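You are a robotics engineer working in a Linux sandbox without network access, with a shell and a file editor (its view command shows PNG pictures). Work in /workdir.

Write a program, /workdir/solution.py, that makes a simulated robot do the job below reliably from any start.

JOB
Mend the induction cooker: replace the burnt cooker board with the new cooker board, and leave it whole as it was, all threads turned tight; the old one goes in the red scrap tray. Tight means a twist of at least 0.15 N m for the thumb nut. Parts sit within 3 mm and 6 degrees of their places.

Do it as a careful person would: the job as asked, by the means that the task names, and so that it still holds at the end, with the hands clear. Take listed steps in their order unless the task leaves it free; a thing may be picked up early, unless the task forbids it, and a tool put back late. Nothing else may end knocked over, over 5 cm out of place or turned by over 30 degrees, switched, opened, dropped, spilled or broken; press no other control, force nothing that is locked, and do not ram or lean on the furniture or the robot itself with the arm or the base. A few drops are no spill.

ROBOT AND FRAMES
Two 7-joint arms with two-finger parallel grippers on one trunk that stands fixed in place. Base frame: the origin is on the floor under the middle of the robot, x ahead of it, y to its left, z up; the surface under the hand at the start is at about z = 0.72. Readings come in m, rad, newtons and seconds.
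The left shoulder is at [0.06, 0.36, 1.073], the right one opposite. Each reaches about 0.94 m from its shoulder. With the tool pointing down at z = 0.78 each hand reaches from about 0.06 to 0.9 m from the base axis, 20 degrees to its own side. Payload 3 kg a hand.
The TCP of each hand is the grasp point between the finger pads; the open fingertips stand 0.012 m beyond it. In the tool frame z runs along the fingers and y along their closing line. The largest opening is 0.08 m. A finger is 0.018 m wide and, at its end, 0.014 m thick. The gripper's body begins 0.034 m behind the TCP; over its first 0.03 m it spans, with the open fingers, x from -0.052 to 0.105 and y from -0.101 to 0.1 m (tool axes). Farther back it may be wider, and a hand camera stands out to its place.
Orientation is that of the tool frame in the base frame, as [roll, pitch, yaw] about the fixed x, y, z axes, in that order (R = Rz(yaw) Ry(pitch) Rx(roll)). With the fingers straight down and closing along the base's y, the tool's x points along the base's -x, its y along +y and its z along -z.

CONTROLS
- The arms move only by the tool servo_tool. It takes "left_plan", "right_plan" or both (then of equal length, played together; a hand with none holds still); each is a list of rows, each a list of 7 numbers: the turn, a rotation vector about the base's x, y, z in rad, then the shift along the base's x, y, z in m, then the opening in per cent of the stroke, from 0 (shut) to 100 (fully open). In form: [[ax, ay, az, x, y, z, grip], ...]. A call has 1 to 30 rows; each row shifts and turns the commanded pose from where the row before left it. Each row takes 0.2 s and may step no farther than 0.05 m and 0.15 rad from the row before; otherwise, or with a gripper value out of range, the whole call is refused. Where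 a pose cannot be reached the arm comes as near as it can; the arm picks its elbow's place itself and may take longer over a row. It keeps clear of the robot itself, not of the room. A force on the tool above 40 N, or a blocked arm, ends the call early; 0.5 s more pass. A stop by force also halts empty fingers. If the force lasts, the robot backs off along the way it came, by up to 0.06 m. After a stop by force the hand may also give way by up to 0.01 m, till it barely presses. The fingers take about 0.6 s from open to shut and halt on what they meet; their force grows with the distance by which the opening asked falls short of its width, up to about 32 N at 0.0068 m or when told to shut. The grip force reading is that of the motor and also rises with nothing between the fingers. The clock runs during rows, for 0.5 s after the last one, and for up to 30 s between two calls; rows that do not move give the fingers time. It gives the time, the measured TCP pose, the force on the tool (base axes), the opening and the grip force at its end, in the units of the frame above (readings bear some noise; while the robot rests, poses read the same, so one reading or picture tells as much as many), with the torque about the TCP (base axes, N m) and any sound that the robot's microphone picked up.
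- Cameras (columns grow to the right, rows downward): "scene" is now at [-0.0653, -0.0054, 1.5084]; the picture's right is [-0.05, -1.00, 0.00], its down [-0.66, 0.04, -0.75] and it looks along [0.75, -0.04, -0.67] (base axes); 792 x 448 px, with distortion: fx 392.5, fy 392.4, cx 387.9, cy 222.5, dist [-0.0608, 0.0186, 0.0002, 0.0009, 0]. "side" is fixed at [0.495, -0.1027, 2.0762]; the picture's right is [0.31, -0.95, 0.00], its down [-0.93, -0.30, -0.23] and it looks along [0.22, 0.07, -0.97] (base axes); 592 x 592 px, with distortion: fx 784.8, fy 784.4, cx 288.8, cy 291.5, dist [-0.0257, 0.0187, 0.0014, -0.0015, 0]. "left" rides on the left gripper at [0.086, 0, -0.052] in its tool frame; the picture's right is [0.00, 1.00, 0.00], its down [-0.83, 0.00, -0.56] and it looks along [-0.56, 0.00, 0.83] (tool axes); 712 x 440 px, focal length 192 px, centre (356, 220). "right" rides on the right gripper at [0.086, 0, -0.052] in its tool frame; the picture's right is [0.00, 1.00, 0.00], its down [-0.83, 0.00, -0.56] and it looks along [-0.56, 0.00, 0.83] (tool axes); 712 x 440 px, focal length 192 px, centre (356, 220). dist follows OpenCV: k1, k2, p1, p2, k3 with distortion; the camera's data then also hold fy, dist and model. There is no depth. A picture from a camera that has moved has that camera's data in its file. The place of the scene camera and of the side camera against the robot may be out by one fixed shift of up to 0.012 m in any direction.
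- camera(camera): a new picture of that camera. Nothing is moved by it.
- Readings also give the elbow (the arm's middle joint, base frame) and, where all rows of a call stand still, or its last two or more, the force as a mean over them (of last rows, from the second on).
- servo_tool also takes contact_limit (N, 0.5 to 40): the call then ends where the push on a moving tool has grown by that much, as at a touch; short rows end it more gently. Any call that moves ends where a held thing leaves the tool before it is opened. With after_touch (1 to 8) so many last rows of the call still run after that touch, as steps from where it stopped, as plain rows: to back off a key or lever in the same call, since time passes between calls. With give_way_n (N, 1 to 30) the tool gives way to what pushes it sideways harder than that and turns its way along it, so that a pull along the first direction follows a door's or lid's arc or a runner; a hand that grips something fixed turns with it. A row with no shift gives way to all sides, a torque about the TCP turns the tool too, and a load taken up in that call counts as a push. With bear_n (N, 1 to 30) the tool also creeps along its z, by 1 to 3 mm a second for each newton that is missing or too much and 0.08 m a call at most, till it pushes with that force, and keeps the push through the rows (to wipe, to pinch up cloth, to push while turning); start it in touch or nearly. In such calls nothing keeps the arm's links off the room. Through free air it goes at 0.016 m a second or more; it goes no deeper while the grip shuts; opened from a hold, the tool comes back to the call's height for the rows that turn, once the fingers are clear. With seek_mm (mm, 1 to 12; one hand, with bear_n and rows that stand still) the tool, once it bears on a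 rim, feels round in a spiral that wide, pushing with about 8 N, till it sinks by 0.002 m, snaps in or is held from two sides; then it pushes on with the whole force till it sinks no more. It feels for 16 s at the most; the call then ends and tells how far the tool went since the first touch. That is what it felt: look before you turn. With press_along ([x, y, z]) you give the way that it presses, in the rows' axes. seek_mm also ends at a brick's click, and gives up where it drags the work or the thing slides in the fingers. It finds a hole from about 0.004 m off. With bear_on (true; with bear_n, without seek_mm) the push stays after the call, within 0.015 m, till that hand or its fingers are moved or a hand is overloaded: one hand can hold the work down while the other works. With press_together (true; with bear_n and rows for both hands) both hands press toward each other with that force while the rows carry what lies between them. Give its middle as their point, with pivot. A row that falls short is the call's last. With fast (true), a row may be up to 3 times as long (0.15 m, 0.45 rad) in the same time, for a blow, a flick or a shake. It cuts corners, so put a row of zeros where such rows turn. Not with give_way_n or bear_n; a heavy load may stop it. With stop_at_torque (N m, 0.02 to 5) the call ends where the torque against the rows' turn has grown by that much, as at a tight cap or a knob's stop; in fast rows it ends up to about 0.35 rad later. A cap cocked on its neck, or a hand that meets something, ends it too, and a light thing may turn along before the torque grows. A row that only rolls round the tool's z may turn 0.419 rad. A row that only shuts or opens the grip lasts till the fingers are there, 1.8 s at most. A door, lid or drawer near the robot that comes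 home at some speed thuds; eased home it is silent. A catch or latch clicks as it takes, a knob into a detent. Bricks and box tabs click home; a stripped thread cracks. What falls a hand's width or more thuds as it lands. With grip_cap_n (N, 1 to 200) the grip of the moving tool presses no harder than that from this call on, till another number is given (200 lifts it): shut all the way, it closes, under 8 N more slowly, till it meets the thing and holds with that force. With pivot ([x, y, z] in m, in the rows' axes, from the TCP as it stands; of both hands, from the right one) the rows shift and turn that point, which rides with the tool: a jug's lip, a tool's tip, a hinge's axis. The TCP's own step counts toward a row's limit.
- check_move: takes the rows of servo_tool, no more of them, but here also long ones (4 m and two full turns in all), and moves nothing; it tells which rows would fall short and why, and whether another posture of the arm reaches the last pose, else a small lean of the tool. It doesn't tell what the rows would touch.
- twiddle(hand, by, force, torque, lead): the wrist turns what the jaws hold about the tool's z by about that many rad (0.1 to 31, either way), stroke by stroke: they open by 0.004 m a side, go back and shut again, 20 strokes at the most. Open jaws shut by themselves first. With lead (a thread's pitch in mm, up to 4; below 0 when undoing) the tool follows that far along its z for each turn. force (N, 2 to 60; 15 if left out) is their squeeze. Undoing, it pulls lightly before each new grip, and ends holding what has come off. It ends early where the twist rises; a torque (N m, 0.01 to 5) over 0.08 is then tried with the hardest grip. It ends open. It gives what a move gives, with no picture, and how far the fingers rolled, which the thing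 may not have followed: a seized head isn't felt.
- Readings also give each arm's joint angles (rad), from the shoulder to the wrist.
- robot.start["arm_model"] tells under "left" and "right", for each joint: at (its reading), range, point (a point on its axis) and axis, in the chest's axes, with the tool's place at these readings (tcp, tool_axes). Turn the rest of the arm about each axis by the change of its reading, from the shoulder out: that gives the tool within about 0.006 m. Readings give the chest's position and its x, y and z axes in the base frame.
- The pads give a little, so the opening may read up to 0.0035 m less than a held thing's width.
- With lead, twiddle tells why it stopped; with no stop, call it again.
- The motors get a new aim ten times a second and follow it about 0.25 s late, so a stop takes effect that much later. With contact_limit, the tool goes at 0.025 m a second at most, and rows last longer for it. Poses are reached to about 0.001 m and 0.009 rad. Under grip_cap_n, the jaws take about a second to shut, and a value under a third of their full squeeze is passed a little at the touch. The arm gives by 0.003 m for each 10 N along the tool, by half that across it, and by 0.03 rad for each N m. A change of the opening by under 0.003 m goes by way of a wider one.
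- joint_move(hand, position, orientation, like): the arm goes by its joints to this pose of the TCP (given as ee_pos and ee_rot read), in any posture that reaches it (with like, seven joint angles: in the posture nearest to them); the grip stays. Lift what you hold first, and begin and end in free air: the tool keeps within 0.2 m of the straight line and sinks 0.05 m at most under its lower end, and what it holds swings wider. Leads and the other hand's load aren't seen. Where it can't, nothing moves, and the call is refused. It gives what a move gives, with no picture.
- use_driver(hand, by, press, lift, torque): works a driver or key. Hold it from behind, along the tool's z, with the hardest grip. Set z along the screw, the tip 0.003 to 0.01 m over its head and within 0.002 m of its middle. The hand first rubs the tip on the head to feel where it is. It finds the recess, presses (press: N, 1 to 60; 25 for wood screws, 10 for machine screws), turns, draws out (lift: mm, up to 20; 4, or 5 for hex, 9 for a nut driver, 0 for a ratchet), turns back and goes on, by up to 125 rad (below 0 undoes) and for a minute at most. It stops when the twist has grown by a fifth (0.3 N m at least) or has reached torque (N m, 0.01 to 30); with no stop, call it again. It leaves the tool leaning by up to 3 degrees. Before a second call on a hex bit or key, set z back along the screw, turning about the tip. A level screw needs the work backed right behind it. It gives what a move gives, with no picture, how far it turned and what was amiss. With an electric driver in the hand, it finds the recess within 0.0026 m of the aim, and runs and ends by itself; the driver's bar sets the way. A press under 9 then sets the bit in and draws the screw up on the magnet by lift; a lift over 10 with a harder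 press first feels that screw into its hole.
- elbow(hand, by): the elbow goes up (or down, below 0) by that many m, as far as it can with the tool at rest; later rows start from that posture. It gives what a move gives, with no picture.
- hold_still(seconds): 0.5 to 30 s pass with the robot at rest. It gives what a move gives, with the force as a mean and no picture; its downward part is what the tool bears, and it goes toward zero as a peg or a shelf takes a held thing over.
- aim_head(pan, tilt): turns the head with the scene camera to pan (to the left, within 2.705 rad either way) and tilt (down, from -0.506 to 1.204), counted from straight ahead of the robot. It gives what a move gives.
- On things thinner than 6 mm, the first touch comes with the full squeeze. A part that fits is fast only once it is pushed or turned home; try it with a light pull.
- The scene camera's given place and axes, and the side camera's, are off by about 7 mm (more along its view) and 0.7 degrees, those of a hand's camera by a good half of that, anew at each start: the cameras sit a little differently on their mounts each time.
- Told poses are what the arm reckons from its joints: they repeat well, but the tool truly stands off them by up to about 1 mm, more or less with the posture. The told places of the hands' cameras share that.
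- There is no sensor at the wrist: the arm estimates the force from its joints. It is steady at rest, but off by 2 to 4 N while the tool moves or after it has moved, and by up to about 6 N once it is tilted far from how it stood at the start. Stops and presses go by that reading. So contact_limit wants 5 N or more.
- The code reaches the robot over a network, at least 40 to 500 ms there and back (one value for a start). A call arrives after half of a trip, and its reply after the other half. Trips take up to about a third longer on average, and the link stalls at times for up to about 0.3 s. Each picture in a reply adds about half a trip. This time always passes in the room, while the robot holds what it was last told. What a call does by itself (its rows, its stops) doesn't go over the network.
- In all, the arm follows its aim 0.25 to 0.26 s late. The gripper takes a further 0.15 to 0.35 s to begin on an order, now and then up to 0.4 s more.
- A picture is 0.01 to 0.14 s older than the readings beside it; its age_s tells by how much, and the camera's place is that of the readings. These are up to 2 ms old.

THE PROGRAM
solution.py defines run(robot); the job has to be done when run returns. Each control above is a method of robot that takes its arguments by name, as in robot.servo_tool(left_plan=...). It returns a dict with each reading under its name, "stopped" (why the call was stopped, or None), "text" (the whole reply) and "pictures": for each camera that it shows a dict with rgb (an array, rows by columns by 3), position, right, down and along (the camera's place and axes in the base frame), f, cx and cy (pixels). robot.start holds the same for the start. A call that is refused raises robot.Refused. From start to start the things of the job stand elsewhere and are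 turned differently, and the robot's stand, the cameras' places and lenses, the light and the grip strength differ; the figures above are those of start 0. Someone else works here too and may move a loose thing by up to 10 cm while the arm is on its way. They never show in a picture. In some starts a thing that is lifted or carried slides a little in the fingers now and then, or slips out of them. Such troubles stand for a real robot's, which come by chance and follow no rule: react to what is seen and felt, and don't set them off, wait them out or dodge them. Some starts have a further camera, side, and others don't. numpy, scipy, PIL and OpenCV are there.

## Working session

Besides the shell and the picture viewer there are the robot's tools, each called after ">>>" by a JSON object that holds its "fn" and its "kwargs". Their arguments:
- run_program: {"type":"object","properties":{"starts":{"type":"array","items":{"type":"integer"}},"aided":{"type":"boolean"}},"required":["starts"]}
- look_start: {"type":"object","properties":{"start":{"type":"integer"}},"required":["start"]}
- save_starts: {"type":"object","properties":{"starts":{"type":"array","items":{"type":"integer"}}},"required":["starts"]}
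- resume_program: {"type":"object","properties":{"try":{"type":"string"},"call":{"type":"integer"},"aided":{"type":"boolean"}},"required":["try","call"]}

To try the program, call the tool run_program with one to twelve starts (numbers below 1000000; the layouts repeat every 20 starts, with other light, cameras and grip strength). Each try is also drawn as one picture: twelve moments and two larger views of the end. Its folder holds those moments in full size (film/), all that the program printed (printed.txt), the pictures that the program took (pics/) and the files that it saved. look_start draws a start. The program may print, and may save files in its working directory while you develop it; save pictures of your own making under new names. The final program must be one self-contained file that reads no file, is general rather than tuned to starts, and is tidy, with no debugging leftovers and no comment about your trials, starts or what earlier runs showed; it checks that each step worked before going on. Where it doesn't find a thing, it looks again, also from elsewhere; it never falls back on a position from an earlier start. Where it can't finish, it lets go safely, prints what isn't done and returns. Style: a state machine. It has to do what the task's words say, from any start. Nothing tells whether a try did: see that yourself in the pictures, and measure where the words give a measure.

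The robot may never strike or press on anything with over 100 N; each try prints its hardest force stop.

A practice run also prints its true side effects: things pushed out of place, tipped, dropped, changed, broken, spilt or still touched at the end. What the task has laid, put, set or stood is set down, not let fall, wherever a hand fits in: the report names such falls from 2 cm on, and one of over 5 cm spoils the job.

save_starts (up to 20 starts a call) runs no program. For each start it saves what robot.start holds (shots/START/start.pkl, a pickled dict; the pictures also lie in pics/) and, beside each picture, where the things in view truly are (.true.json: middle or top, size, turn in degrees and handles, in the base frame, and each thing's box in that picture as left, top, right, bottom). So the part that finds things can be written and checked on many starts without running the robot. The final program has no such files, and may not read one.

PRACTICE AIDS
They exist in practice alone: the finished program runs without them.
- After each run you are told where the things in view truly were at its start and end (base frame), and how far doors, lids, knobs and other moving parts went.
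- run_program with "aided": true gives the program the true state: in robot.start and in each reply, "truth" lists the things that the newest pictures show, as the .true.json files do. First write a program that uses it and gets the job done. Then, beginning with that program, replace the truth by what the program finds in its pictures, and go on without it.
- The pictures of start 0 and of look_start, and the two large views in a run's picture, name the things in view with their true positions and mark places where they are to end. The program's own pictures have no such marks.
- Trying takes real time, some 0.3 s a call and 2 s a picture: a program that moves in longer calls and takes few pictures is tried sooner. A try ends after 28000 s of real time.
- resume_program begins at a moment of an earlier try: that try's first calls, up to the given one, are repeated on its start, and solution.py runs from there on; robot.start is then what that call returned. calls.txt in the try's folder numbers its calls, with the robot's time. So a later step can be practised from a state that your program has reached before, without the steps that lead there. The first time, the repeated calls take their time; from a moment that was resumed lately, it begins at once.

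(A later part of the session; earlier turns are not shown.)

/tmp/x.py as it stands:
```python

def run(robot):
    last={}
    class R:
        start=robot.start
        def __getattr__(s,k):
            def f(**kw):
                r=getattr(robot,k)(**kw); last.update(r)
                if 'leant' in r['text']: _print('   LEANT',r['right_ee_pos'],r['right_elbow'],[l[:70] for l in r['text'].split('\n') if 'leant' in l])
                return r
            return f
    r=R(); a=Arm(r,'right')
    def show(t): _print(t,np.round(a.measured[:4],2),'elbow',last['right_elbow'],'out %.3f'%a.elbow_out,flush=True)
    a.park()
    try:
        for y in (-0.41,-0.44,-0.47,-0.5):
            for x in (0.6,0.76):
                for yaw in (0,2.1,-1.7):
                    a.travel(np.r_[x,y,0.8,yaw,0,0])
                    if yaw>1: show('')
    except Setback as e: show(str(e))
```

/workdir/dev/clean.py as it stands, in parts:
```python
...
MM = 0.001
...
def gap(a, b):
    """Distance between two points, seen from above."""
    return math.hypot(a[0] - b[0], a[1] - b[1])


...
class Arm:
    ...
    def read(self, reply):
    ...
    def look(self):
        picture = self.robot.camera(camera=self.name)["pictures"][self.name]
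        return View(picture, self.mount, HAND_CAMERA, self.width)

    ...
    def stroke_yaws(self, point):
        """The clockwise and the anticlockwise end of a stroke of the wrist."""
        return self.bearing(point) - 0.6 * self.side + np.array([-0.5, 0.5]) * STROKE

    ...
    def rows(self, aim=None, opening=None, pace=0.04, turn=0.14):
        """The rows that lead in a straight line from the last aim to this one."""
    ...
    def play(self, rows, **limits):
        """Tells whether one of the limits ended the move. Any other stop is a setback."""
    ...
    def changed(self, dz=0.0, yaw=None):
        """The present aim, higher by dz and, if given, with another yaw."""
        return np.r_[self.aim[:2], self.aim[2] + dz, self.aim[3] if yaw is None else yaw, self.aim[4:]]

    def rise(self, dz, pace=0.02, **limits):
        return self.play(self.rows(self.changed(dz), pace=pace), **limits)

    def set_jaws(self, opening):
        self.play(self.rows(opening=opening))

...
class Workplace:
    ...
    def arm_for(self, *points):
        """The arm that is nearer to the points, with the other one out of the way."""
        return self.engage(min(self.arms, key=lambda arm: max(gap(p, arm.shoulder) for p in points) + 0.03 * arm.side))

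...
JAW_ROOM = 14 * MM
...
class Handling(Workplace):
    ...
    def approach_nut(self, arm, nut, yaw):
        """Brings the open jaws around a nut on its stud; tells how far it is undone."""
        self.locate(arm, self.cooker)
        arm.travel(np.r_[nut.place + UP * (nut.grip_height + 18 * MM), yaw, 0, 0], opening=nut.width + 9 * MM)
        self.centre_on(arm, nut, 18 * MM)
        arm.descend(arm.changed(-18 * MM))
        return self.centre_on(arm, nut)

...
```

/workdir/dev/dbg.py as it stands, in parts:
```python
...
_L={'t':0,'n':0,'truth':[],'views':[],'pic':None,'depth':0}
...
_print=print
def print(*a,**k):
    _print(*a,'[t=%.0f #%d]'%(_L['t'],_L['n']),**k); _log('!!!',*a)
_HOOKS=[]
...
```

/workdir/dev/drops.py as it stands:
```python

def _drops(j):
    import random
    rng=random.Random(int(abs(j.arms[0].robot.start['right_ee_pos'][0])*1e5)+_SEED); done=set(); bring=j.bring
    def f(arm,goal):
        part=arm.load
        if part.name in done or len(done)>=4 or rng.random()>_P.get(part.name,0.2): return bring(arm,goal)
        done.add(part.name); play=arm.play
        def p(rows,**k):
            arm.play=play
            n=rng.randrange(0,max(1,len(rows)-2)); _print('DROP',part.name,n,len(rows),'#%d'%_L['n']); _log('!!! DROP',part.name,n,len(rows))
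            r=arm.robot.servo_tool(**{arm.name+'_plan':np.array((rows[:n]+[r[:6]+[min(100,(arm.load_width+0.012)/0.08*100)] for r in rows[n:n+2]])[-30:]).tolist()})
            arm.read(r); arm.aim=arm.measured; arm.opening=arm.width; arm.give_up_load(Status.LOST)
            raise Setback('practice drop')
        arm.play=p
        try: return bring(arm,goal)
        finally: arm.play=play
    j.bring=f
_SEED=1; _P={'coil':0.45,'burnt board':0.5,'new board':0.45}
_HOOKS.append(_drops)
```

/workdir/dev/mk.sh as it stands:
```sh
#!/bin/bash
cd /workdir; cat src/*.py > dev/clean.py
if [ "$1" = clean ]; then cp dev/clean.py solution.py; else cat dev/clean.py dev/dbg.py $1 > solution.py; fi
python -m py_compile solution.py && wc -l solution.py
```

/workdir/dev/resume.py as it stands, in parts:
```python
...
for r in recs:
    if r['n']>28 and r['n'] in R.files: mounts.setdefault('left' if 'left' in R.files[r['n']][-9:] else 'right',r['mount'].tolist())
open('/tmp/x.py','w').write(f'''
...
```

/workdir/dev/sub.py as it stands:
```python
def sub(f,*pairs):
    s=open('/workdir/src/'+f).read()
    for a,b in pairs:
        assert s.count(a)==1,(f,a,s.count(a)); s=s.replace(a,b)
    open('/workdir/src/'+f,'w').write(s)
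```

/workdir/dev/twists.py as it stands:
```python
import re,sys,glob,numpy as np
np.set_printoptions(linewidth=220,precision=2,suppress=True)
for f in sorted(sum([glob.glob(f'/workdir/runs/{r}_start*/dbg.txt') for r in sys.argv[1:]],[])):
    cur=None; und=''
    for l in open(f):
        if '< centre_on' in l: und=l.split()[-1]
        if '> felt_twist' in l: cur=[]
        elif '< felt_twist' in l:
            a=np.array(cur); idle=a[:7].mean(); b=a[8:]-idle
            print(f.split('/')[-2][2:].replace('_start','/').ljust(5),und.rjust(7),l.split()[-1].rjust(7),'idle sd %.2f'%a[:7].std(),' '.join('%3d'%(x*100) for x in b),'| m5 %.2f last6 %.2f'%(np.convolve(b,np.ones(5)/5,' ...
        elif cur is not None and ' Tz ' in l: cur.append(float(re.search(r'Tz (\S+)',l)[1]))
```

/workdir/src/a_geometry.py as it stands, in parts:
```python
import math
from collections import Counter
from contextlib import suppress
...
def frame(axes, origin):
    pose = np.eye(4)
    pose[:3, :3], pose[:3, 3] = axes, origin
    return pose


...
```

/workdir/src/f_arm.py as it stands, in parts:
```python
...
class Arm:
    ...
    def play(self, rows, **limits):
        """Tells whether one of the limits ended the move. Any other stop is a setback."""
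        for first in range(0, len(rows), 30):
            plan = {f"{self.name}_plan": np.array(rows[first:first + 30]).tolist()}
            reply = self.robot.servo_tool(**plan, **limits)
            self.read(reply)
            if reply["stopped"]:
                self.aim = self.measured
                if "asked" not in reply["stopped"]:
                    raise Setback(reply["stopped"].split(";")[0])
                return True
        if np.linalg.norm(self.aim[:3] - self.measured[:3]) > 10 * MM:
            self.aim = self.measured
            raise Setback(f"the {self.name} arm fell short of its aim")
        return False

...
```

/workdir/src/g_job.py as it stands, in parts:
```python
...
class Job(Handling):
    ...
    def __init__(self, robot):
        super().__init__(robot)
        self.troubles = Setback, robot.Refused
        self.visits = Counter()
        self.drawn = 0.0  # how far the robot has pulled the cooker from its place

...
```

```bash
cd /workdir && python dev/twists.py 024 | cut -c1-170
```

```text
4/100  0.0001  0.3052 idle sd 0.04  21  18  30  25  21  39  26  24  27  30  23  17  12  24   4   8 | m5 0.30 last6 0.16
4/100  0.0001  0.3310 idle sd 0.02   7  -5  -2   6  22  18  26  28  30  31  37  27  20  15  18  19 | m5 0.31 last6 0.23
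4/100  0.0002  0.0262 idle sd 0.05   4   1   1   2   4   1   0  -8  -3  -3  -2  -8  -9  -4  -2  -4 | m5 0.03 last6 -0.06
4/100 -0.0001  0.3671 idle sd 0.03  11  -4   1  11  13  16  28  23  30  38  40  29  24  26  18  18 | m5 0.33 last6 0.27
4/101  0.0001  0.2652 idle sd 0.08  11  20  15  31  23  23  30  12  11   0  -4  10   4  -6   4  -4 | m5 0.25 last6 0.01
4/101  0.0001  0.2976 idle sd 0.07  16  28  26  25  27  33  28  18  14  11  15   5  22   4  -2 -15 | m5 0.28 last6 0.05
4/101 -0.0002  0.0429 idle sd 0.07   0  -2 -10 -12   2   4   6   2  -3  -7  -5 -14   7   0  -7  -2 | m5 0.02 last6 -0.04
4/101 -0.0006  0.3800 idle sd 0.06   6  -1 -17   0  21  27  34  52  21  25  21  19  18  24   2  19 | m5 0.32 last6 0.17
4/102  0.0002  0.0838 idle sd 0.06  -5  -4   4  -2 -13 -12   3   0  -6   7  12   4  -2 -14 -16 -10 | m5 0.04 last6 -0.04
4/102 -0.0001  0.3157 idle sd 0.03  13  -7  12   9  14  13  15   9  -3   5  11  23  28  22  32  39 | m5 0.29 last6 0.26
4/102  0.0002  0.4667 idle sd 0.03   1   3   7  19  39  40  28  41  36  46  47  47  34  11  26  24 | m5 0.43 last6 0.32
4/102  0.0002  0.1343 idle sd 0.02   7   9   1   3   7   9  11   8   2  11  14  14  11  11   6   8 | m5 0.13 last6 0.11
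4/102 -0.0001  0.4514 idle sd 0.03  40  48  47  38  43  45  32  38  29  33  28  27  21  15  12  23 | m5 0.44 last6 0.21
4/103  0.0001  0.2910 idle sd 0.06  26  31  29  23  21  11  12   6   6   7  -1   0   0  -4  -3  11 | m5 0.26 last6 0.00
4/103  0.0001  0.2505 idle sd 0.05  20  15   3   7  -5  -4  -7   3  14  24  25  24  14  10   8  21 | m5 0.21 last6 0.18
4/103  0.0002  0.0290 idle sd 0.04  -7   8   0  -7  -4   0   0   1   4  -3   5   0   3  -2  -1  -2 | m5 0.02 last6 0.00
4/103 -0.0001  0.2257 idle sd 0.06  -7  -7  24  17  18  31  17  18  25   9  23  14  16  21  13   1 | m5 0.22 last6 0.15
4/103 -0.0000  0.2914 idle sd 0.05  17  -2   3  -1   8  10  22  35  23  19  13  42  30  15  17  28 | m5 0.27 last6 0.24
4/104  0.0004  0.3800 idle sd 0.04   0 -14  -8  -9   6  23  27  51  34  28  18  26  24  17  16  20 | m5 0.33 last6 0.20
4/104  0.0002  0.3467 idle sd 0.06   4   7  -5  -1   9  20  23  24  28  36  40  17   0  33  17  15 | m5 0.30 last6 0.20
4/104  0.0000  0.0667 idle sd 0.07  -9  -5 -14 -11   0   9  10  -3 -11  -3   3   0   0  -8   3  -1 | m5 0.01 last6 0.00
4/104 -0.0003  0.3948 idle sd 0.11   3  15  -4 -24   5  13  36  49  18  47  43  28  31  14  36  26 | m5 0.39 last6 0.30
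4/105  0.0003  0.4357 idle sd 0.07  51  38  40  35  34   8  18  10  18   2   6  14   3  23  29  38 | m5 0.40 last6 0.19
4/105  0.0001  0.3857 idle sd 0.08  11  12  17  -8  -9   0   8   9  20  41  30  31  41  40  33  25 | m5 0.37 last6 0.34
4/105  0.0001  0.0248 idle sd 0.04  -7 -10  -8   0 -13  -6   2   0   6  -3   1 -13 -10  -8  -5   4 | m5 0.01 last6 -0.06
4/105 -0.0003  0.2343 idle sd 0.05  13 -10  -9  -7  16  17  18  18  28  22  19  22  11  18  27  23 | m5 0.22 last6 0.20
4/105 -0.0003  0.3390 idle sd 0.05   9  12   1   3   8   5  10  25  36  31  32  30  37  33  26  19 | m5 0.34 last6 0.30
4/106  0.0002  0.3690 idle sd 0.05  15  32  35  42  26  22  25  33  16  17  20   4  10   2  10  -5 | m5 0.32 last6 0.07
4/106  0.0002  0.2129 idle sd 0.05   2 -14 -18 -12 -17 -10  -6   5  22  28  13  15  14   6  -7  -9 | m5 0.19 last6 0.05
4/106  0.0001  0.3438 idle sd 0.03  15   7  -4  -4 -10 -15  -1   8  22  31  35  35  26  25  26  11 | m5 0.31 last6 0.27
4/106  0.0001  0.4800 idle sd 0.04  13   0 -11   0  16  22  34  55  42  47  37  40  42  30  33  30 | m5 0.44 last6 0.35
4/107 -0.0001  0.3081 idle sd 0.04   3   1   9  22  21  32  32  28  30  22  24  11  21   5  19  19 | m5 0.29 last6 0.17
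4/107  0.0003  0.2710 idle sd 0.04  13  -4  13  19  26  35  12  14  21  17  18  16  19   9   6   4 | m5 0.22 last6 0.12
4/107  0.0001  0.4286 idle sd 0.05  20  24  47  42  37  34  24  30  21  19   9  22  16  10  11   4 | m5 0.38 last6 0.13
4/108  0.0000  0.3386 idle sd 0.04  18  17  12  28  33  33  26  40  23  23  10  14   9   3   3   0 | m5 0.33 last6 0.07
4/108  0.0003  0.3243 idle sd 0.06  21  38  23  35  11  28  24  20  14   9   1  10  -8  -1   0  -2 | m5 0.27 last6 -0.00
4/108  0.0006  0.3290 idle sd 0.06  -7   5 -11   7  -1  21  22  45  20  32  27  13  31  14   7  14 | m5 0.30 last6 0.18
4/109  0.0001  0.4548 idle sd 0.09  40  25  27  15  31  18  30  48  54  34  41  31  42  28  27  21 | m5 0.42 last6 0.32
4/109  0.0002  0.3948 idle sd 0.03  13   9  13  18  14   8 -11  10  17  24  39  41  38  36  33  29 | m5 0.38 last6 0.36
4/109  0.0001  0.1257 idle sd 0.05   1  -2   9  -4   4   7   9   4   2   5   9   9  13  11  12   7 | m5 0.11 last6 0.11
4/109 -0.0004  0.4186 idle sd 0.05   2  10  17   6   2  -7  -1  33  35  37  48  38  21  19  11  16 | m5 0.39 last6 0.26
4/110  0.0001  0.3505 idle sd 0.06  24  25  34  33  36  26  24  16  15   2  -6  -8  -3   5 -12  -8 | m5 0.32 last6 -0.05
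4/110  0.0002  0.2624 idle sd 0.04  21  21   8  22  22   6 -19 -18  -8  -3  23  34  20  11  13  10 | m5 0.21 last6 0.19
4/110  0.0002  0.0667 idle sd 0.04   4   0   1   4   7   5   8  -4  -6   3  -1   0   0   2  -6  -4 | m5 0.05 last6 -0.02
4/110 -0.0001  0.3533 idle sd 0.08  29  39  38  21  24  27  26  16  16  27  26  30  31  14 -13   6 | m5 0.30 last6 0.16
4/111  0.0001  0.4081 idle sd 0.04  -4  18  25  11  49  34  39  22  29  10  26  24  20  12   8   3 | m5 0.35 last6 0.16
4/111  0.0002  0.1924 idle sd 0.11  -2  -5 -15  -3   9  16  23  16  17  14  11   6  13  18  17   7 | m5 0.18 last6 0.13
4/111  0.0001  0.3933 idle sd 0.05  15   4   4   7  10 -15 -13  -6   7  14  18  45  30  43  35  35 | m5 0.38 last6 0.34
4/111  0.0001  0.1490 idle sd 0.06   2   0   1   0  -2   5   7   3   6  18  14  11  12  14  11  16 | m5 0.14 last6 0.14
4/111 -0.0002  0.3424 idle sd 0.04   7  -4   5  23  29  27  38  36  10   9   5  12   7   4  -2   3 | m5 0.31 last6 0.05
```

```bash
cd /workdir && for s in 103 110; do grep "===== PUT_BACK" runs/024_start$s/dbg.txt; done; cat > dev/proof.py <<'EOF'

def _proof(j):
    def true_yaw(arm,nut):
        arm.look(); c=[t for t in _L['truth'] if t['name']=='thumb nut']; t=min(c,key=lambda t:gap(t['centre'],nut.place)); return t['yaw']
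    for nut in j.nuts:
        arm=j.arm_for(nut.place); end,start=arm.stroke_yaws(nut.place)
        for sign in (-1,1):
            j.approach_nut(arm,nut,(start+end)/2)
            def creep():
                arm.play(arm.rows(arm.changed(0.0,arm.aim[3]+sign*0.015),turn=0.02)); return arm.twist
            idle=np.mean([creep() for _ in range(12)]); y0=true_yaw(arm,nut); arm.set_jaws(0); out=[]
            for k in range(14):
                t=creep()-idle; out.append('%d:%d'%(-sign*t*100,true_yaw(arm,nut)-y0))
            _print(nut.name,'tighter' if sign<0 else 'looser',' '.join(out))
            arm.set_jaws(nut.width+JAW_ROOM); arm.rise(30*MM,pace=6*MM)
    raise SystemExit
_HOOKS.append(_proof)
_run=run
def run(robot):
    try: _run(robot)
    except SystemExit: pass
EOF
python dev/resume.py 024_start103 $(grep "===== PUT_BACK" runs/024_start103/dbg.txt | awk '{print substr($2,2)}') dev/proof.py
```

```text
1075.2 #645 ===== PUT_BACK cooker | LOO LOO MOU SCR MOU TIG TIG TIG drawn 69
1210.0 #589 ===== PUT_BACK cooker | LOO LOO MOU SCR MOU TIG TIG TIG drawn 71
1759 solution.py
1075.2 #645 ===== PUT_BACK cooker | LOO LOO MOU SCR MOU TIG TIG TIG drawn 69
```

>>> {"fn": "resume_program", "kwargs": {"try": "024_start103", "call": 645, "aided": true}}

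```text
start 103: the program crashed; ended at 1364 s after 281 calls; force stops 0; side effects: ic base was pushed out of place; picture: runs/025_start103/film.png
truly, at the start (base frame, m): new cooker board middle [0.741, -0.214, 0.744], turned 75.0 degrees; heating coil middle [0.757, 0.01, 0.769], turned -90.0 degrees; thumb nut middle [0.808, -0.069, 0.772], turned -90.0 degrees; thumb nut middle [0.808, 0.089, 0.772], turned -90.0 degrees; thumb nut middle [0.663, 0.01, 0.772], turned -90.0 degrees; burnt cooker board middle [0.815, 0.01, 0.744], turned -90.0 degrees; scrap top [0.779, 0.312, 0.724], turned -84.0 degrees; spare board pad middle [0.798, -0.228, 0.725], turned -72.0 degrees; red scrap tray middle [0.779, 0.312, 0.731], turned -84.0 degrees; opened induction cooker middle [0.745, 0.01, 0.745], turned -90.0 degrees
truly, at the end (base frame, m): new cooker board middle [0.742, 0.006, 0.744], turned -89.0 degrees; heating coil middle [0.685, 0.006, 0.769], turned -90.0 degrees; thumb nut middle [0.736, -0.073, 0.772], turned 3.0 degrees; thumb nut middle [0.735, 0.085, 0.772], turned 4.0 degrees; thumb nut middle [0.59, 0.005, 0.772], turned 6.0 degrees; burnt cooker board middle [0.78, 0.31, 0.738], turned -83.0 degrees; scrap top [0.779, 0.312, 0.724], turned -84.0 degrees; spare board pad middle [0.798, -0.228, 0.725], turned -72.0 degrees; red scrap tray middle [0.779, 0.312, 0.731], turned -84.0 degrees; opened induction cooker middle [0.672, 0.006, 0.745], turned -90.0 degrees
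right thumb nut tighter 9:0 -1:0 0:0 9:0 17:0 1:0 -17:0 -6:0 -2:0 -7:0 3:0 -5:0 -19:0 8:0
right thumb nut looser 14:0 19:0 31:0 39:0 36:1 33:1 35:1 39:2 27:3 32:3 26:4 29:5 42:5 27:6
front thumb nut tighter 17:0 28:0 24:0 16:0 13:0 15:0 3:0 -4:0 4:0 12:0 7:0 10:0 8:0 -4:0
front thumb nut looser 23:0 29:1 27:1 21:1 35:2 31:2 10:2 24:2 9:3 35:3 25:3 20:4 29:4 32:4
Traceback (most recent call last):
  File "solution.py", line 1758, in run
    try: _run(robot)
         ~~~~^^^^^^^
  File "solution.py", line 1724, in run
    for h in _HOOKS: h(j)
                     ~^^^
  File "solution.py", line 1746, in _proof
    j.approach_nut(arm,nut,(start+end)/2)
    ~~~~~~~~~~~~~~^^^^^^^^^^^^^^^^^^^^^^^
  File "solution.py", line 1377, in approach_nut
    self.locate(arm, self.cooker)
    ~~~~~~~~~~~^^^^^^^^^^^^^^^^^^
  File "solution.py", line 1710, in g
    r=f(self,*a,**k)
  File "solution.py", line 1099, in locate
    raise self.out_of_reach(part, "is not to be seen")
<run_path>.Setback: the cooker is not to be seen
```

```bash
cd /workdir && grep "mount" runs/024_start103/dbg.txt; grep -o "M={.*" /tmp/x.py | python -c "
import sys,numpy as np
M=eval(sys.stdin.read()[2:])
for k,v in M.items(): print(k,np.array(v)[:3,3]*1e3)"; grep "see cooker" runs/025_start103/dbg.txt | tail -8 | cut -c1-150; sed -i "s/if r\['n'\]>28 and/if r['n']>46 and/" dev/resume.py
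```

```text
  22.4 #16   mount [ 1.7  1.4 -4.1] [-9.8 -3.8 -0.9]
  42.2 #30   mount [ 4.4 -3.2 -9.6] [-8.2  4.9  8.7]
 709.2 #390    . l 15 [735.5, 86.4, 781.3] F [1.2, -1.3, -0.3] Tz 0.14 w 0.0212 stopped in row 11 (left hand): the torque grew by the amount asked; the commanded pose is now the measured one
 856.1 #482    . r 15 [590.9, 6.1, 780.3] F [0.7, 1.1, -2.2] Tz 0.18 w 0.0207 stopped in row 12 (right hand): the torque grew by the amount asked; the commanded pose is now the measured one
1018.1 #588    . r 12 [736.6, -71.7, 780.4] F [0.6, -1.4, -1.0] Tz 0.06 w 0.0209 stopped in row 8 (right hand): the torque grew by the amount asked; the commanded pose is now the measured one
1046.3 #616    . r 12 [736.6, -71.5, 780.2] F [-1.1, -3.0, -0.7] Tz 0.23 w 0.0209 stopped in row 4 (right hand): the torque grew by the amount asked; the commanded pose is now the measured one
left [0. 0. 0.]
right [ 1.65991776  1.35797986 -4.13703423]
1309.4 #893   see cooker False (467.7 -375.5 720.2 y-39.6 t0.0) 0.07/0.50 [891, 893] true(672 6 720 y0 t0)
1315.6 #895   see cooker False (406.2 -435.0 719.6 y-86.0 t0.0) 0.08/0.50 [891, 893, 895] true(672 6 720 y0 t0)
1322.2 #898   see cooker False None 0.00/0.72 [898] true(672 6 720 y0 t0)
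1327.5 #901   see cooker False (819.4 310.5 719.5 y6.6 t0.0) 0.11/0.50 [898, 901] true(672 6 720 y0 t0)
1335.0 #903   see cooker False (819.4 310.2 719.4 y6.6 t0.0) 0.09/0.50 [898, 901, 903] true(672 6 720 y0 t0)
1346.0 #913   see cooker False None 0.00/0.72 [913] true(672 6 720 y0 t0)
1354.0 #920   see cooker False None 0.00/0.50 [913, 920] true(672 6 720 y0 t0)
1363.5 #926   see cooker False None 0.00/0.50 [913, 920, 926] true(672 6 720 y0 t0)
```

```bash
cd /workdir && cat > /tmp/e4.py <<'EOF'
exec(open('/workdir/dev/sub.py').read())
sub('a_geometry.py',
('''import math
from collections''','''"""Mends the induction cooker: swaps its burnt board for the new one.

The parts are found by fitting models of their edges to the pictures of the hand cameras.
The state machine, Job, keeps a status for each part and always takes the first step that
is still open, so a part that slips or is moved is simply looked for and fetched again.
Lengths are in metres and angles in radians; a pose is a 4 x 4 matrix in the base frame.
"""
import math
from collections'''))
sub('f_arm.py',
('''            reply = self.robot.servo_tool(**plan, **limits)
            self.read(reply)
''','''            try:
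                reply = self.robot.servo_tool(**plan, **limits)
            except self.robot.Refused:
                self.aim = self.measured
                raise
            self.read(reply)
'''))
sub('g_job.py',
('''self.troubles = Setback, robot.Refused''','''self.troubles = Setback, robot.Refused, ValueError, cv2.error  # the last two from a fit that fails'''),
)
EOF
python /tmp/e4.py && dev/mk.sh dev/drops.py
```

```text
1757 solution.py
```

>>> {"fn": "run_program", "kwargs": {"starts": [70,74,80,81,82,83,85,87,88,91,92,93], "aided": true}}

```text
start 70: the program ran to its end; ended at 1149 s after 633 calls; force stops 0; side effects: none; picture: runs/026_start70/film.png
truly, at the start (base frame, m): new cooker board middle [0.803, -0.297, 0.744], turned 90.0 degrees; heating coil middle [0.757, 0.01, 0.769], turned -90.0 degrees; thumb nut middle [0.808, -0.069, 0.772], turned -90.0 degrees; thumb nut middle [0.808, 0.089, 0.772], turned -90.0 degrees; thumb nut middle [0.663, 0.01, 0.772], turned -90.0 degrees; burnt cooker board middle [0.815, 0.01, 0.744], turned -90.0 degrees; scrap top [0.808, 0.285, 0.724], turned -57.0 degrees; spare board pad middle [0.785, -0.233, 0.725], turned -70.0 degrees; opened induction cooker middle [0.745, 0.01, 0.745], turned -90.0 degrees; red scrap tray middle [0.808, 0.285, 0.731], turned -57.0 degrees
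truly, at the end (base frame, m): new cooker board middle [0.807, 0.009, 0.744], turned -90.0 degrees; heating coil middle [0.75, 0.008, 0.769], turned -90.0 degrees; thumb nut middle [0.801, -0.071, 0.772], turned -11.0 degrees; thumb nut middle [0.801, 0.087, 0.772], turned 91.0 degrees; thumb nut middle [0.656, 0.008, 0.772], turned 74.0 degrees; burnt cooker board middle [0.808, 0.284, 0.738], turned -57.0 degrees; scrap top [0.808, 0.285, 0.724], turned -57.0 degrees; spare board pad middle [0.785, -0.233, 0.725], turned -70.0 degrees; red scrap tray middle [0.808, 0.285, 0.731], turned -57.0 degrees
DROP front thumb nut 13 23 #148
While trying to unscrew the front thumb nut: practice drop [t=300 #149]
DROP left thumb nut 3 8 #201
While trying to unscrew the left thumb nut: practice drop [t=407 #202]
DROP burnt board 11 17 #239
While trying to put the burnt board in the tray: practice drop [t=470 #240]
DROP new board 12 27 #282
While trying to put the new board in its seat: practice drop [t=550 #283]
The cooker is mended. [t=1149 #633]

start 74: the program ran to its end; ended at 1225 s after 618 calls; force stops 0; side effects: none; picture: runs/026_start74/film.png
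truly, at the start (base frame, m): new cooker board middle [0.841, -0.205, 0.744], turned -178.0 degrees; heating coil middle [0.757, 0.01, 0.769], turned -90.0 degrees; thumb nut middle [0.808, -0.069, 0.772], turned -90.0 degrees; thumb nut middle [0.808, 0.089, 0.772], turned -90.0 degrees; thumb nut middle [0.663, 0.01, 0.772], turned -90.0 degrees; burnt cooker board middle [0.815, 0.01, 0.744], turned -90.0 degrees; scrap top [0.842, 0.311, 0.724], turned -60.0 degrees; spare board pad middle [0.777, -0.226, 0.725], turned -101.0 degrees; opened induction cooker middle [0.745, 0.01, 0.745], turned -90.0 degrees
truly, at the end (base frame, m): new cooker board middle [0.812, 0.009, 0.744], turned -90.0 degrees; heating coil middle [0.755, 0.009, 0.769], turned -90.0 degrees; thumb nut middle [0.806, -0.07, 0.772], turned 52.0 degrees; thumb nut middle [0.806, 0.088, 0.772], turned 52.0 degrees; thumb nut middle [0.661, 0.009, 0.772], turned 1.0 degrees; burnt cooker board middle [0.841, 0.311, 0.738], turned -62.0 degrees; scrap top [0.842, 0.311, 0.724], turned -60.0 degrees; spare board pad middle [0.777, -0.226, 0.725], turned -101.0 degrees; red scrap tray middle [0.842, 0.311, 0.731], turned -60.0 degrees
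DROP right thumb nut 14 22 #100
While trying to unscrew the right thumb nut: practice drop [t=210 #101]
DROP left thumb nut 0 8 #208
While trying to unscrew the left thumb nut: practice drop [t=443 #209]
DROP coil 6 20 #246
While trying to lift out the coil: practice drop [t=512 #247]
DROP burnt board 0 3 #284
While trying to put the burnt board in the tray: practice drop [t=581 #285]
The cooker is mended. [t=1225 #618]

start 80: the program ran to its end; ended at 1376 s after 662 calls; force stops 0; side effects: none; picture: runs/026_start80/film.png
truly, at the start (base frame, m): new cooker board middle [0.811, -0.274, 0.744], turned -146.0 degrees; heating coil middle [0.757, 0.01, 0.769], turned -90.0 degrees; thumb nut middle [0.808, -0.069, 0.772], turned -90.0 degrees; thumb nut middle [0.808, 0.089, 0.772], turned -90.0 degrees; thumb nut middle [0.663, 0.01, 0.772], turned -90.0 degrees; burnt cooker board middle [0.815, 0.01, 0.744], turned -90.0 degrees; scrap top [0.836, 0.288, 0.724], turned -92.0 degrees; red scrap tray middle [0.836, 0.288, 0.731], turned -92.0 degrees; opened induction cooker middle [0.745, 0.01, 0.745], turned -90.0 degrees; spare board pad middle [0.838, -0.24, 0.725], turned -125.0 degrees
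truly, at the end (base frame, m): new cooker board middle [0.813, 0.013, 0.744], turned -90.0 degrees; heating coil middle [0.756, 0.012, 0.769], turned -90.0 degrees; thumb nut middle [0.807, -0.067, 0.772], turned -6.0 degrees; thumb nut middle [0.806, 0.091, 0.772], turned 22.0 degrees; thumb nut middle [0.661, 0.011, 0.772], turned 38.0 degrees; burnt cooker board middle [0.838, 0.287, 0.738], turned -93.0 degrees; scrap top [0.836, 0.288, 0.724], turned -92.0 degrees; red scrap tray middle [0.836, 0.288, 0.731], turned -92.0 degrees; spare board pad middle [0.838, -0.24, 0.725], turned -125.0 degrees
DROP left thumb nut 3 8 #202
While trying to unscrew the left thumb nut: practice drop [t=458 #203]
DROP coil 6 13 #220
While trying to lift out the coil: practice drop [t=492 #221]
DROP burnt board 4 16 #256
While trying to put the burnt board in the tray: practice drop [t=562 #257]
While trying to set the left thumb nut on its thread: the left thumb nut is not where it was [t=738 #347]
While trying to set the front thumb nut on its thread: stopped in row 20 (right hand): the held thing left the tool [t=951 #450]
The cooker is mended. [t=1376 #662]

start 81: the program ran to its end; ended at 1264 s after 631 calls; force stops 0; side effects: none; picture: runs/026_start81/film.png
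truly, at the start (base frame, m): new cooker board middle [0.671, -0.246, 0.741], turned -165.0 degrees; heating coil middle [0.757, 0.01, 0.769], turned -90.0 degrees; thumb nut middle [0.808, -0.069, 0.772], turned -90.0 degrees; thumb nut middle [0.808, 0.089, 0.772], turned -90.0 degrees; thumb nut middle [0.663, 0.01, 0.772], turned -90.0 degrees; burnt cooker board middle [0.815, 0.01, 0.744], turned -90.0 degrees; scrap top [0.814, 0.326, 0.724], turned -59.0 degrees; red scrap tray middle [0.814, 0.326, 0.731], turned -59.0 degrees; opened induction cooker middle [0.745, 0.01, 0.745], turned -90.0 degrees; spare board pad middle [0.771, -0.232, 0.725], turned -88.0 degrees
truly, at the end (base frame, m): new cooker board middle [0.813, 0.008, 0.744], turned -90.0 degrees; heating coil middle [0.757, 0.008, 0.769], turned -90.0 degrees; thumb nut middle [0.808, -0.071, 0.772], turned 8.0 degrees; thumb nut middle [0.807, 0.087, 0.772], turned -1.0 degrees; thumb nut middle [0.662, 0.007, 0.772], turned 14.0 degrees; burnt cooker board middle [0.813, 0.325, 0.738], turned -59.0 degrees; scrap top [0.814, 0.326, 0.724], turned -59.0 degrees; spare board pad middle [0.771, -0.232, 0.725], turned -88.0 degrees; red scrap tray middle [0.814, 0.326, 0.731], turned -59.0 degrees
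DROP burnt board 0 1 #244
While trying to put the burnt board in the tray: practice drop [t=527 #245]
DROP coil 20 25 #287
While trying to put the coil in its seat: practice drop [t=608 #288]
The cooker is mended. [t=1264 #631]

start 82: the program ran to its end; ended at 715 s after 331 calls; force stops 0; side effects: none; picture: runs/026_start82/film.png
truly, at the start (base frame, m): new cooker board middle [0.727, -0.207, 0.744], turned 62.0 degrees; heating coil middle [0.757, 0.01, 0.769], turned -90.0 degrees; thumb nut middle [0.808, -0.069, 0.772], turned -90.0 degrees; thumb nut middle [0.808, 0.089, 0.772], turned -90.0 degrees; thumb nut middle [0.663, 0.01, 0.772], turned -90.0 degrees; burnt cooker board middle [0.815, 0.01, 0.744], turned -90.0 degrees; scrap top [0.832, 0.306, 0.724], turned -113.0 degrees; spare board pad middle [0.783, -0.253, 0.725], turned -92.0 degrees; opened induction cooker middle [0.745, 0.01, 0.745], turned -90.0 degrees; red scrap tray middle [0.832, 0.306, 0.731], turned -113.0 degrees
truly, at the end (base frame, m): new cooker board middle [0.727, -0.207, 0.744], turned 62.0 degrees; heating coil middle [0.637, 0.365, 0.73], turned -90.0 degrees; thumb nut middle [0.691, -0.125, 0.727], turned -29.0 degrees; thumb nut middle [0.645, 0.22, 0.727], turned -20.0 degrees; thumb nut middle [0.623, -0.205, 0.727], turned -144.0 degrees; burnt cooker board middle [0.911, 0.099, 0.734], turned -75.0 degrees; scrap top [0.832, 0.306, 0.724], turned -113.0 degrees; spare board pad middle [0.783, -0.253, 0.725], turned -92.0 degrees; red scrap tray middle [0.832, 0.306, 0.731], turned -113.0 degrees
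DROP right thumb nut 8 22 #97
While trying to unscrew the right thumb nut: practice drop [t=184 #98]
DROP burnt board 7 23 #239
While trying to put the burnt board in the tray: practice drop [t=463 #240]
While trying to put the burnt board in the tray: the left arm fell short of its aim [t=628 #268]
While trying to put the burnt board in the tray: the burnt board lies where the fingers cannot get at it [t=637 #274]
While trying to put the burnt board in the tray: the burnt board lies where the fingers cannot get at it [t=645 #280]
While trying to put the burnt board in the tray: the burnt board lies where the fingers cannot get at it [t=651 #286]
While trying to put the burnt board in the tray: the burnt board lies where the fingers cannot get at it [t=657 #292]
While trying to put the burnt board in the tray: the burnt board lies where the fingers cannot get at it [t=663 #298]
While trying to put the burnt board in the tray: the burnt board lies where the fingers cannot get at it [t=670 #304]
While trying to put the burnt board in the tray: the burnt board lies where the fingers cannot get at it [t=676 #310]
While trying to put the burnt board in the tray: the burnt board lies where the fingers cannot get at it [t=683 #316]
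Not done: put the burnt board in the tray; put the new board in its seat; put the coil in its seat; set the left thumb nut on its thread; turn the left thumb nut tight; set the front thumb nut on its thread; turn the front thumb nut tight; set the right thumb nut on its thread; turn the right thumb nut tight [t=715 #331]

start 83: the program ran to its end; ended at 1215 s after 671 calls; force stops 0; side effects: none; picture: runs/026_start83/film.png
truly, at the start (base frame, m): new cooker board middle [0.741, -0.214, 0.744], turned 75.0 degrees; heating coil middle [0.757, 0.01, 0.769], turned -90.0 degrees; thumb nut middle [0.808, -0.069, 0.772], turned -90.0 degrees; thumb nut middle [0.808, 0.089, 0.772], turned -90.0 degrees; thumb nut middle [0.663, 0.01, 0.772], turned -90.0 degrees; burnt cooker board middle [0.815, 0.01, 0.744], turned -90.0 degrees; scrap top [0.779, 0.312, 0.724], turned -84.0 degrees; spare board pad middle [0.798, -0.228, 0.725], turned -72.0 degrees; opened induction cooker middle [0.745, 0.01, 0.745], turned -90.0 degrees; red scrap tray middle [0.779, 0.312, 0.731], turned -84.0 degrees
truly, at the end (base frame, m): new cooker board middle [0.811, 0.005, 0.744], turned -91.0 degrees; heating coil middle [0.754, 0.006, 0.769], turned -91.0 degrees; thumb nut middle [0.803, -0.074, 0.772], turned 4.0 degrees; thumb nut middle [0.805, 0.084, 0.772], turned 0.0 degrees; thumb nut middle [0.659, 0.007, 0.772], turned 2.0 degrees; burnt cooker board middle [0.779, 0.311, 0.738], turned -84.0 degrees; scrap top [0.779, 0.313, 0.724], turned -84.0 degrees; red scrap tray middle [0.779, 0.313, 0.731], turned -84.0 degrees; spare board pad middle [0.798, -0.228, 0.725], turned -72.0 degrees
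DROP coil 5 22 #225
While trying to lift out the coil: practice drop [t=440 #226]
DROP burnt board 7 17 #261
While trying to put the burnt board in the tray: practice drop [t=501 #262]
DROP new board 5 23 #310
While trying to put the new board in its seat: practice drop [t=580 #311]
DROP left thumb nut 4 13 #403
While trying to set the left thumb nut on its thread: practice drop [t=728 #404]
The cooker is mended. [t=1215 #671]

start 85: the program ran to its end; ended at 1411 s after 779 calls; force stops 0; side effects: none; picture: runs/026_start85/film.png
truly, at the start (base frame, m): new cooker board middle [0.827, -0.288, 0.744], turned 67.0 degrees; heating coil middle [0.757, 0.01, 0.769], turned -90.0 degrees; thumb nut middle [0.808, -0.069, 0.772], turned -90.0 degrees; thumb nut middle [0.808, 0.089, 0.772], turned -90.0 degrees; thumb nut middle [0.663, 0.01, 0.772], turned -90.0 degrees; burnt cooker board middle [0.815, 0.01, 0.744], turned -90.0 degrees; scrap top [0.822, 0.246, 0.724], turned -89.0 degrees; opened induction cooker middle [0.745, 0.01, 0.745], turned -90.0 degrees; spare board pad middle [0.862, -0.239, 0.725], turned -102.0 degrees; red scrap tray middle [0.822, 0.246, 0.731], turned -89.0 degrees
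truly, at the end (base frame, m): new cooker board middle [0.811, 0.01, 0.744], turned -89.0 degrees; heating coil middle [0.754, 0.008, 0.769], turned -89.0 degrees; thumb nut middle [0.806, -0.07, 0.772], turned 62.0 degrees; thumb nut middle [0.803, 0.088, 0.772], turned 2.0 degrees; thumb nut middle [0.66, 0.007, 0.772], turned -2.0 degrees; burnt cooker board middle [0.821, 0.246, 0.738], turned -90.0 degrees; scrap top [0.822, 0.246, 0.724], turned -89.0 degrees; red scrap tray middle [0.822, 0.246, 0.731], turned -89.0 degrees; spare board pad middle [0.862, -0.239, 0.725], turned -102.0 degrees
DROP right thumb nut 14 22 #95
While trying to unscrew the right thumb nut: practice drop [t=194 #96]
While trying to put the burnt board in the tray: the burnt board has slid to the fingertips [t=494 #241]
DROP burnt board 0 2 #260
While trying to put the burnt board in the tray: practice drop [t=535 #261]
DROP new board 1 23 #281
While trying to put the new board in its seat: practice drop [t=575 #282]
DROP coil 3 18 #355
While trying to put the coil in its seat: practice drop [t=705 #356]
The cooker is mended. [t=1411 #779]

start 87: the program ran to its end; ended at 3512 s after 1649 calls; force stops 0; side effects: none; picture: runs/026_start87/film.png
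truly, at the start (base frame, m): new cooker board middle [0.798, -0.409, 0.743], turned 52.0 degrees; heating coil middle [0.757, -0.09, 0.769], turned -90.0 degrees; thumb nut middle [0.808, -0.169, 0.772], turned -90.0 degrees; thumb nut middle [0.808, -0.011, 0.772], turned -90.0 degrees; thumb nut middle [0.663, -0.09, 0.772], turned -90.0 degrees; burnt cooker board middle [0.815, -0.09, 0.744], turned -90.0 degrees; scrap top [0.764, 0.21, 0.724], turned -55.0 degrees; opened induction cooker middle [0.745, -0.09, 0.745], turned -90.0 degrees; red scrap tray middle [0.764, 0.21, 0.731], turned -55.0 degrees; spare board pad middle [0.844, -0.335, 0.725], turned -110.0 degrees
truly, at the end (base frame, m): new cooker board middle [0.812, -0.086, 0.744], turned -89.0 degrees; heating coil middle [0.755, -0.088, 0.769], turned -89.0 degrees; thumb nut middle [0.774, -0.165, 0.738], turned 71.0 degrees; thumb nut middle [0.804, -0.008, 0.772], turned -3.0 degrees; thumb nut middle [0.661, -0.089, 0.772], turned -59.0 degrees; burnt cooker board middle [0.812, 0.212, 0.738], turned -54.0 degrees; scrap top [0.784, 0.211, 0.724], turned -54.0 degrees; red scrap tray middle [0.784, 0.211, 0.731], turned -54.0 degrees; spare board pad middle [0.844, -0.335, 0.725], turned -110.0 degrees; opened induction cooker middle [0.743, -0.088, 0.745], turned -89.0 degrees
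DROP right thumb nut 5 21 #102
While trying to unscrew the right thumb nut: practice drop [t=228 #103]
DROP coil 16 21 #241
While trying to lift out the coil: practice drop [t=556 #242]
DROP burnt board 14 17 #277
While trying to put the burnt board in the tray: practice drop [t=631 #278]
DROP new board 17 20 #351
While trying to put the new board in its seat: practice drop [t=795 #352]
While trying to set the left thumb nut on its thread: the left thumb nut is not where it was [t=936 #421]
While trying to set the right thumb nut on its thread: the right thumb nut lies where the fingers cannot get at it [t=1592 #723]
While trying to lay the fallen right thumb nut aside: the right thumb nut lies where the fingers cannot get at it [t=1890 #869]
While trying to lay the fallen right thumb nut aside: the right thumb nut is not where it was [t=2156 #1005]
While trying to lay the fallen right thumb nut aside: the right thumb nut lies where the fingers cannot get at it [t=2402 #1114]
While trying to lay the fallen right thumb nut aside: the hand met something on its way down [t=2566 #1198]
While trying to lay the fallen right thumb nut aside: the hand met something on its way down [t=2660 #1247]
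While trying to lay the fallen right thumb nut aside: the fingers missed the right thumb nut [t=2750 #1295]
While trying to find the right thumb nut: the right thumb nut is not to be seen [t=2986 #1412]
While trying to find the right thumb nut: the right thumb nut is not to be seen [t=3221 #1527]
While trying to find the right thumb nut: the right thumb nut is not to be seen [t=3437 #1625]
Not done: lay the fallen right thumb nut aside; set the right thumb nut on its thread; turn the right thumb nut tight [t=3511 #1649]

start 88: the program ran to its end; ended at 1261 s after 605 calls; force stops 0; side effects: none; picture: runs/026_start88/film.png
truly, at the start (base frame, m): new cooker board middle [0.662, -0.243, 0.741], turned -141.0 degrees; heating coil middle [0.757, 0.01, 0.769], turned -90.0 degrees; thumb nut middle [0.808, -0.069, 0.772], turned -90.0 degrees; thumb nut middle [0.808, 0.089, 0.772], turned -90.0 degrees; thumb nut middle [0.663, 0.01, 0.772], turned -90.0 degrees; burnt cooker board middle [0.815, 0.01, 0.744], turned -90.0 degrees; scrap top [0.779, 0.332, 0.724], turned -105.0 degrees; spare board pad middle [0.763, -0.232, 0.725], turned -105.0 degrees; opened induction cooker middle [0.745, 0.01, 0.745], turned -90.0 degrees
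truly, at the end (base frame, m): new cooker board middle [0.813, 0.004, 0.744], turned -90.0 degrees; heating coil middle [0.756, 0.004, 0.769], turned -91.0 degrees; thumb nut middle [0.806, -0.074, 0.772], turned -8.0 degrees; thumb nut middle [0.807, 0.083, 0.772], turned -13.0 degrees; thumb nut middle [0.661, 0.006, 0.772], turned 3.0 degrees; burnt cooker board middle [0.778, 0.333, 0.738], turned -105.0 degrees; scrap top [0.779, 0.332, 0.724], turned -105.0 degrees; red scrap tray middle [0.779, 0.332, 0.731], turned -105.0 degrees; spare board pad middle [0.763, -0.232, 0.725], turned -105.0 degrees
DROP burnt board 9 17 #243
While trying to put the burnt board in the tray: practice drop [t=532 #244]
DROP left thumb nut 2 14 #333
While trying to set the left thumb nut on its thread: practice drop [t=718 #334]
The cooker is mended. [t=1261 #605]

start 91: the program ran to its end; ended at 808 s after 350 calls; force stops 0; side effects: none; picture: runs/026_start91/film.png
truly, at the start (base frame, m): new cooker board middle [0.822, -0.251, 0.744], turned 142.0 degrees; heating coil middle [0.757, 0.01, 0.769], turned -90.0 degrees; thumb nut middle [0.808, -0.069, 0.772], turned -90.0 degrees; thumb nut middle [0.808, 0.089, 0.772], turned -90.0 degrees; thumb nut middle [0.663, 0.01, 0.772], turned -90.0 degrees; burnt cooker board middle [0.815, 0.01, 0.744], turned -90.0 degrees; scrap top [0.782, 0.306, 0.724], turned -113.0 degrees; red scrap tray middle [0.782, 0.306, 0.731], turned -113.0 degrees; opened induction cooker middle [0.745, 0.01, 0.745], turned -90.0 degrees
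truly, at the end (base frame, m): new cooker board middle [0.822, -0.251, 0.744], turned 142.0 degrees; heating coil middle [0.65, 0.49, 0.73], turned -90.0 degrees; thumb nut middle [0.638, -0.204, 0.727], turned -133.0 degrees; thumb nut middle [0.618, 0.265, 0.727], turned -17.0 degrees; thumb nut middle [0.638, -0.255, 0.727], turned -142.0 degrees; burnt cooker board middle [0.763, 0.178, 0.75], turned 1.0 degrees; scrap top [0.782, 0.306, 0.724], turned -113.0 degrees; red scrap tray middle [0.782, 0.306, 0.731], turned -113.0 degrees; spare board pad middle [0.853, -0.243, 0.725], turned -83.0 degrees
DROP coil 8 21 #218
While trying to lift out the coil: practice drop [t=416 #219]
DROP burnt board 14 24 #254
While trying to put the burnt board in the tray: practice drop [t=474 #255]
While trying to put the burnt board in the tray: the burnt board lies where the fingers cannot get at it [t=501 #265]
While trying to put the burnt board in the tray: the burnt board lies where the fingers cannot get at it [t=528 #273]
While trying to put the burnt board in the tray: the burnt board lies where the fingers cannot get at it [t=550 #281]
While trying to put the burnt board in the tray: the burnt board lies where the fingers cannot get at it [t=578 #289]
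While trying to put the burnt board in the tray: the burnt board lies where the fingers cannot get at it [t=622 #299]
While trying to put the burnt board in the tray: the burnt board lies where the fingers cannot get at it [t=678 #309]
While trying to put the burnt board in the tray: the burnt board lies where the fingers cannot get at it [t=707 #317]
While trying to put the burnt board in the tray: the burnt board lies where the fingers cannot get at it [t=730 #325]
While trying to put the burnt board in the tray: the burnt board lies where the fingers cannot get at it [t=760 #333]
Not done: put the burnt board in the tray; put the new board in its seat; put the coil in its seat; set the left thumb nut on its thread; turn the left thumb nut tight; set the front thumb nut on its thread; turn the front thumb nut tight; set the right thumb nut on its thread; turn the right thumb nut tight [t=808 #350]

start 92: the program ran to its end; ended at 1282 s after 673 calls; force stops 1, the hardest at 40 N; side effects: none; picture: runs/026_start92/film.png
truly, at the start (base frame, m): new cooker board middle [0.843, -0.235, 0.744], turned 178.0 degrees; heating coil middle [0.757, 0.01, 0.769], turned -90.0 degrees; thumb nut middle [0.808, -0.069, 0.772], turned -90.0 degrees; thumb nut middle [0.808, 0.089, 0.772], turned -90.0 degrees; thumb nut middle [0.663, 0.01, 0.772], turned -90.0 degrees; burnt cooker board middle [0.815, 0.01, 0.744], turned -90.0 degrees; scrap top [0.816, 0.292, 0.724], turned -106.0 degrees; red scrap tray middle [0.816, 0.292, 0.731], turned -106.0 degrees; opened induction cooker middle [0.745, 0.01, 0.745], turned -90.0 degrees; spare board pad middle [0.861, -0.247, 0.725], turned -82.0 degrees
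truly, at the end (base frame, m): new cooker board middle [0.809, 0.008, 0.744], turned -90.0 degrees; heating coil middle [0.751, 0.008, 0.769], turned -91.0 degrees; thumb nut middle [0.802, -0.071, 0.772], turned -2.0 degrees; thumb nut middle [0.803, 0.087, 0.772], turned 3.0 degrees; thumb nut middle [0.657, 0.009, 0.772], turned 7.0 degrees; burnt cooker board middle [0.815, 0.292, 0.738], turned -107.0 degrees; scrap top [0.816, 0.292, 0.724], turned -106.0 degrees; red scrap tray middle [0.816, 0.292, 0.731], turned -106.0 degrees; spare board pad middle [0.861, -0.248, 0.725], turned -82.0 degrees
DROP coil 12 16 #223
While trying to lift out the coil: practice drop [t=478 #224]
DROP burnt board 1 16 #259
While trying to put the burnt board in the tray: practice drop [t=539 #260]
The cooker is mended. [t=1282 #673]

start 93: the program ran to its end; ended at 1155 s after 655 calls; force stops 0; side effects: none; picture: runs/026_start93/film.png
truly, at the start (base frame, m): new cooker board middle [0.741, -0.287, 0.744], turned 51.0 degrees; heating coil middle [0.757, 0.01, 0.769], turned -90.0 degrees; thumb nut middle [0.808, -0.069, 0.772], turned -90.0 degrees; thumb nut middle [0.808, 0.089, 0.772], turned -90.0 degrees; thumb nut middle [0.663, 0.01, 0.772], turned -90.0 degrees; burnt cooker board middle [0.815, 0.01, 0.744], turned -90.0 degrees; scrap top [0.777, 0.264, 0.724], turned -97.0 degrees; spare board pad middle [0.801, -0.244, 0.725], turned -87.0 degrees; red scrap tray middle [0.777, 0.264, 0.731], turned -97.0 degrees; opened induction cooker middle [0.745, 0.01, 0.745], turned -90.0 degrees
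truly, at the end (base frame, m): new cooker board middle [0.81, 0.013, 0.744], turned -89.0 degrees; heating coil middle [0.754, 0.011, 0.769], turned -89.0 degrees; thumb nut middle [0.805, -0.067, 0.772], turned 24.0 degrees; thumb nut middle [0.803, 0.091, 0.772], turned -12.0 degrees; thumb nut middle [0.659, 0.01, 0.772], turned 3.0 degrees; burnt cooker board middle [0.775, 0.262, 0.738], turned -98.0 degrees; scrap top [0.777, 0.263, 0.724], turned -97.0 degrees; red scrap tray middle [0.777, 0.263, 0.731], turned -97.0 degrees; spare board pad middle [0.801, -0.244, 0.725], turned -87.0 degrees
DROP right thumb nut 12 22 #97
While trying to unscrew the right thumb nut: practice drop [t=174 #98]
DROP coil 15 20 #221
While trying to lift out the coil: practice drop [t=420 #222]
DROP burnt board 10 15 #257
While trying to put the burnt board in the tray: practice drop [t=476 #258]
The cooker is mended. [t=1155 #655]
```

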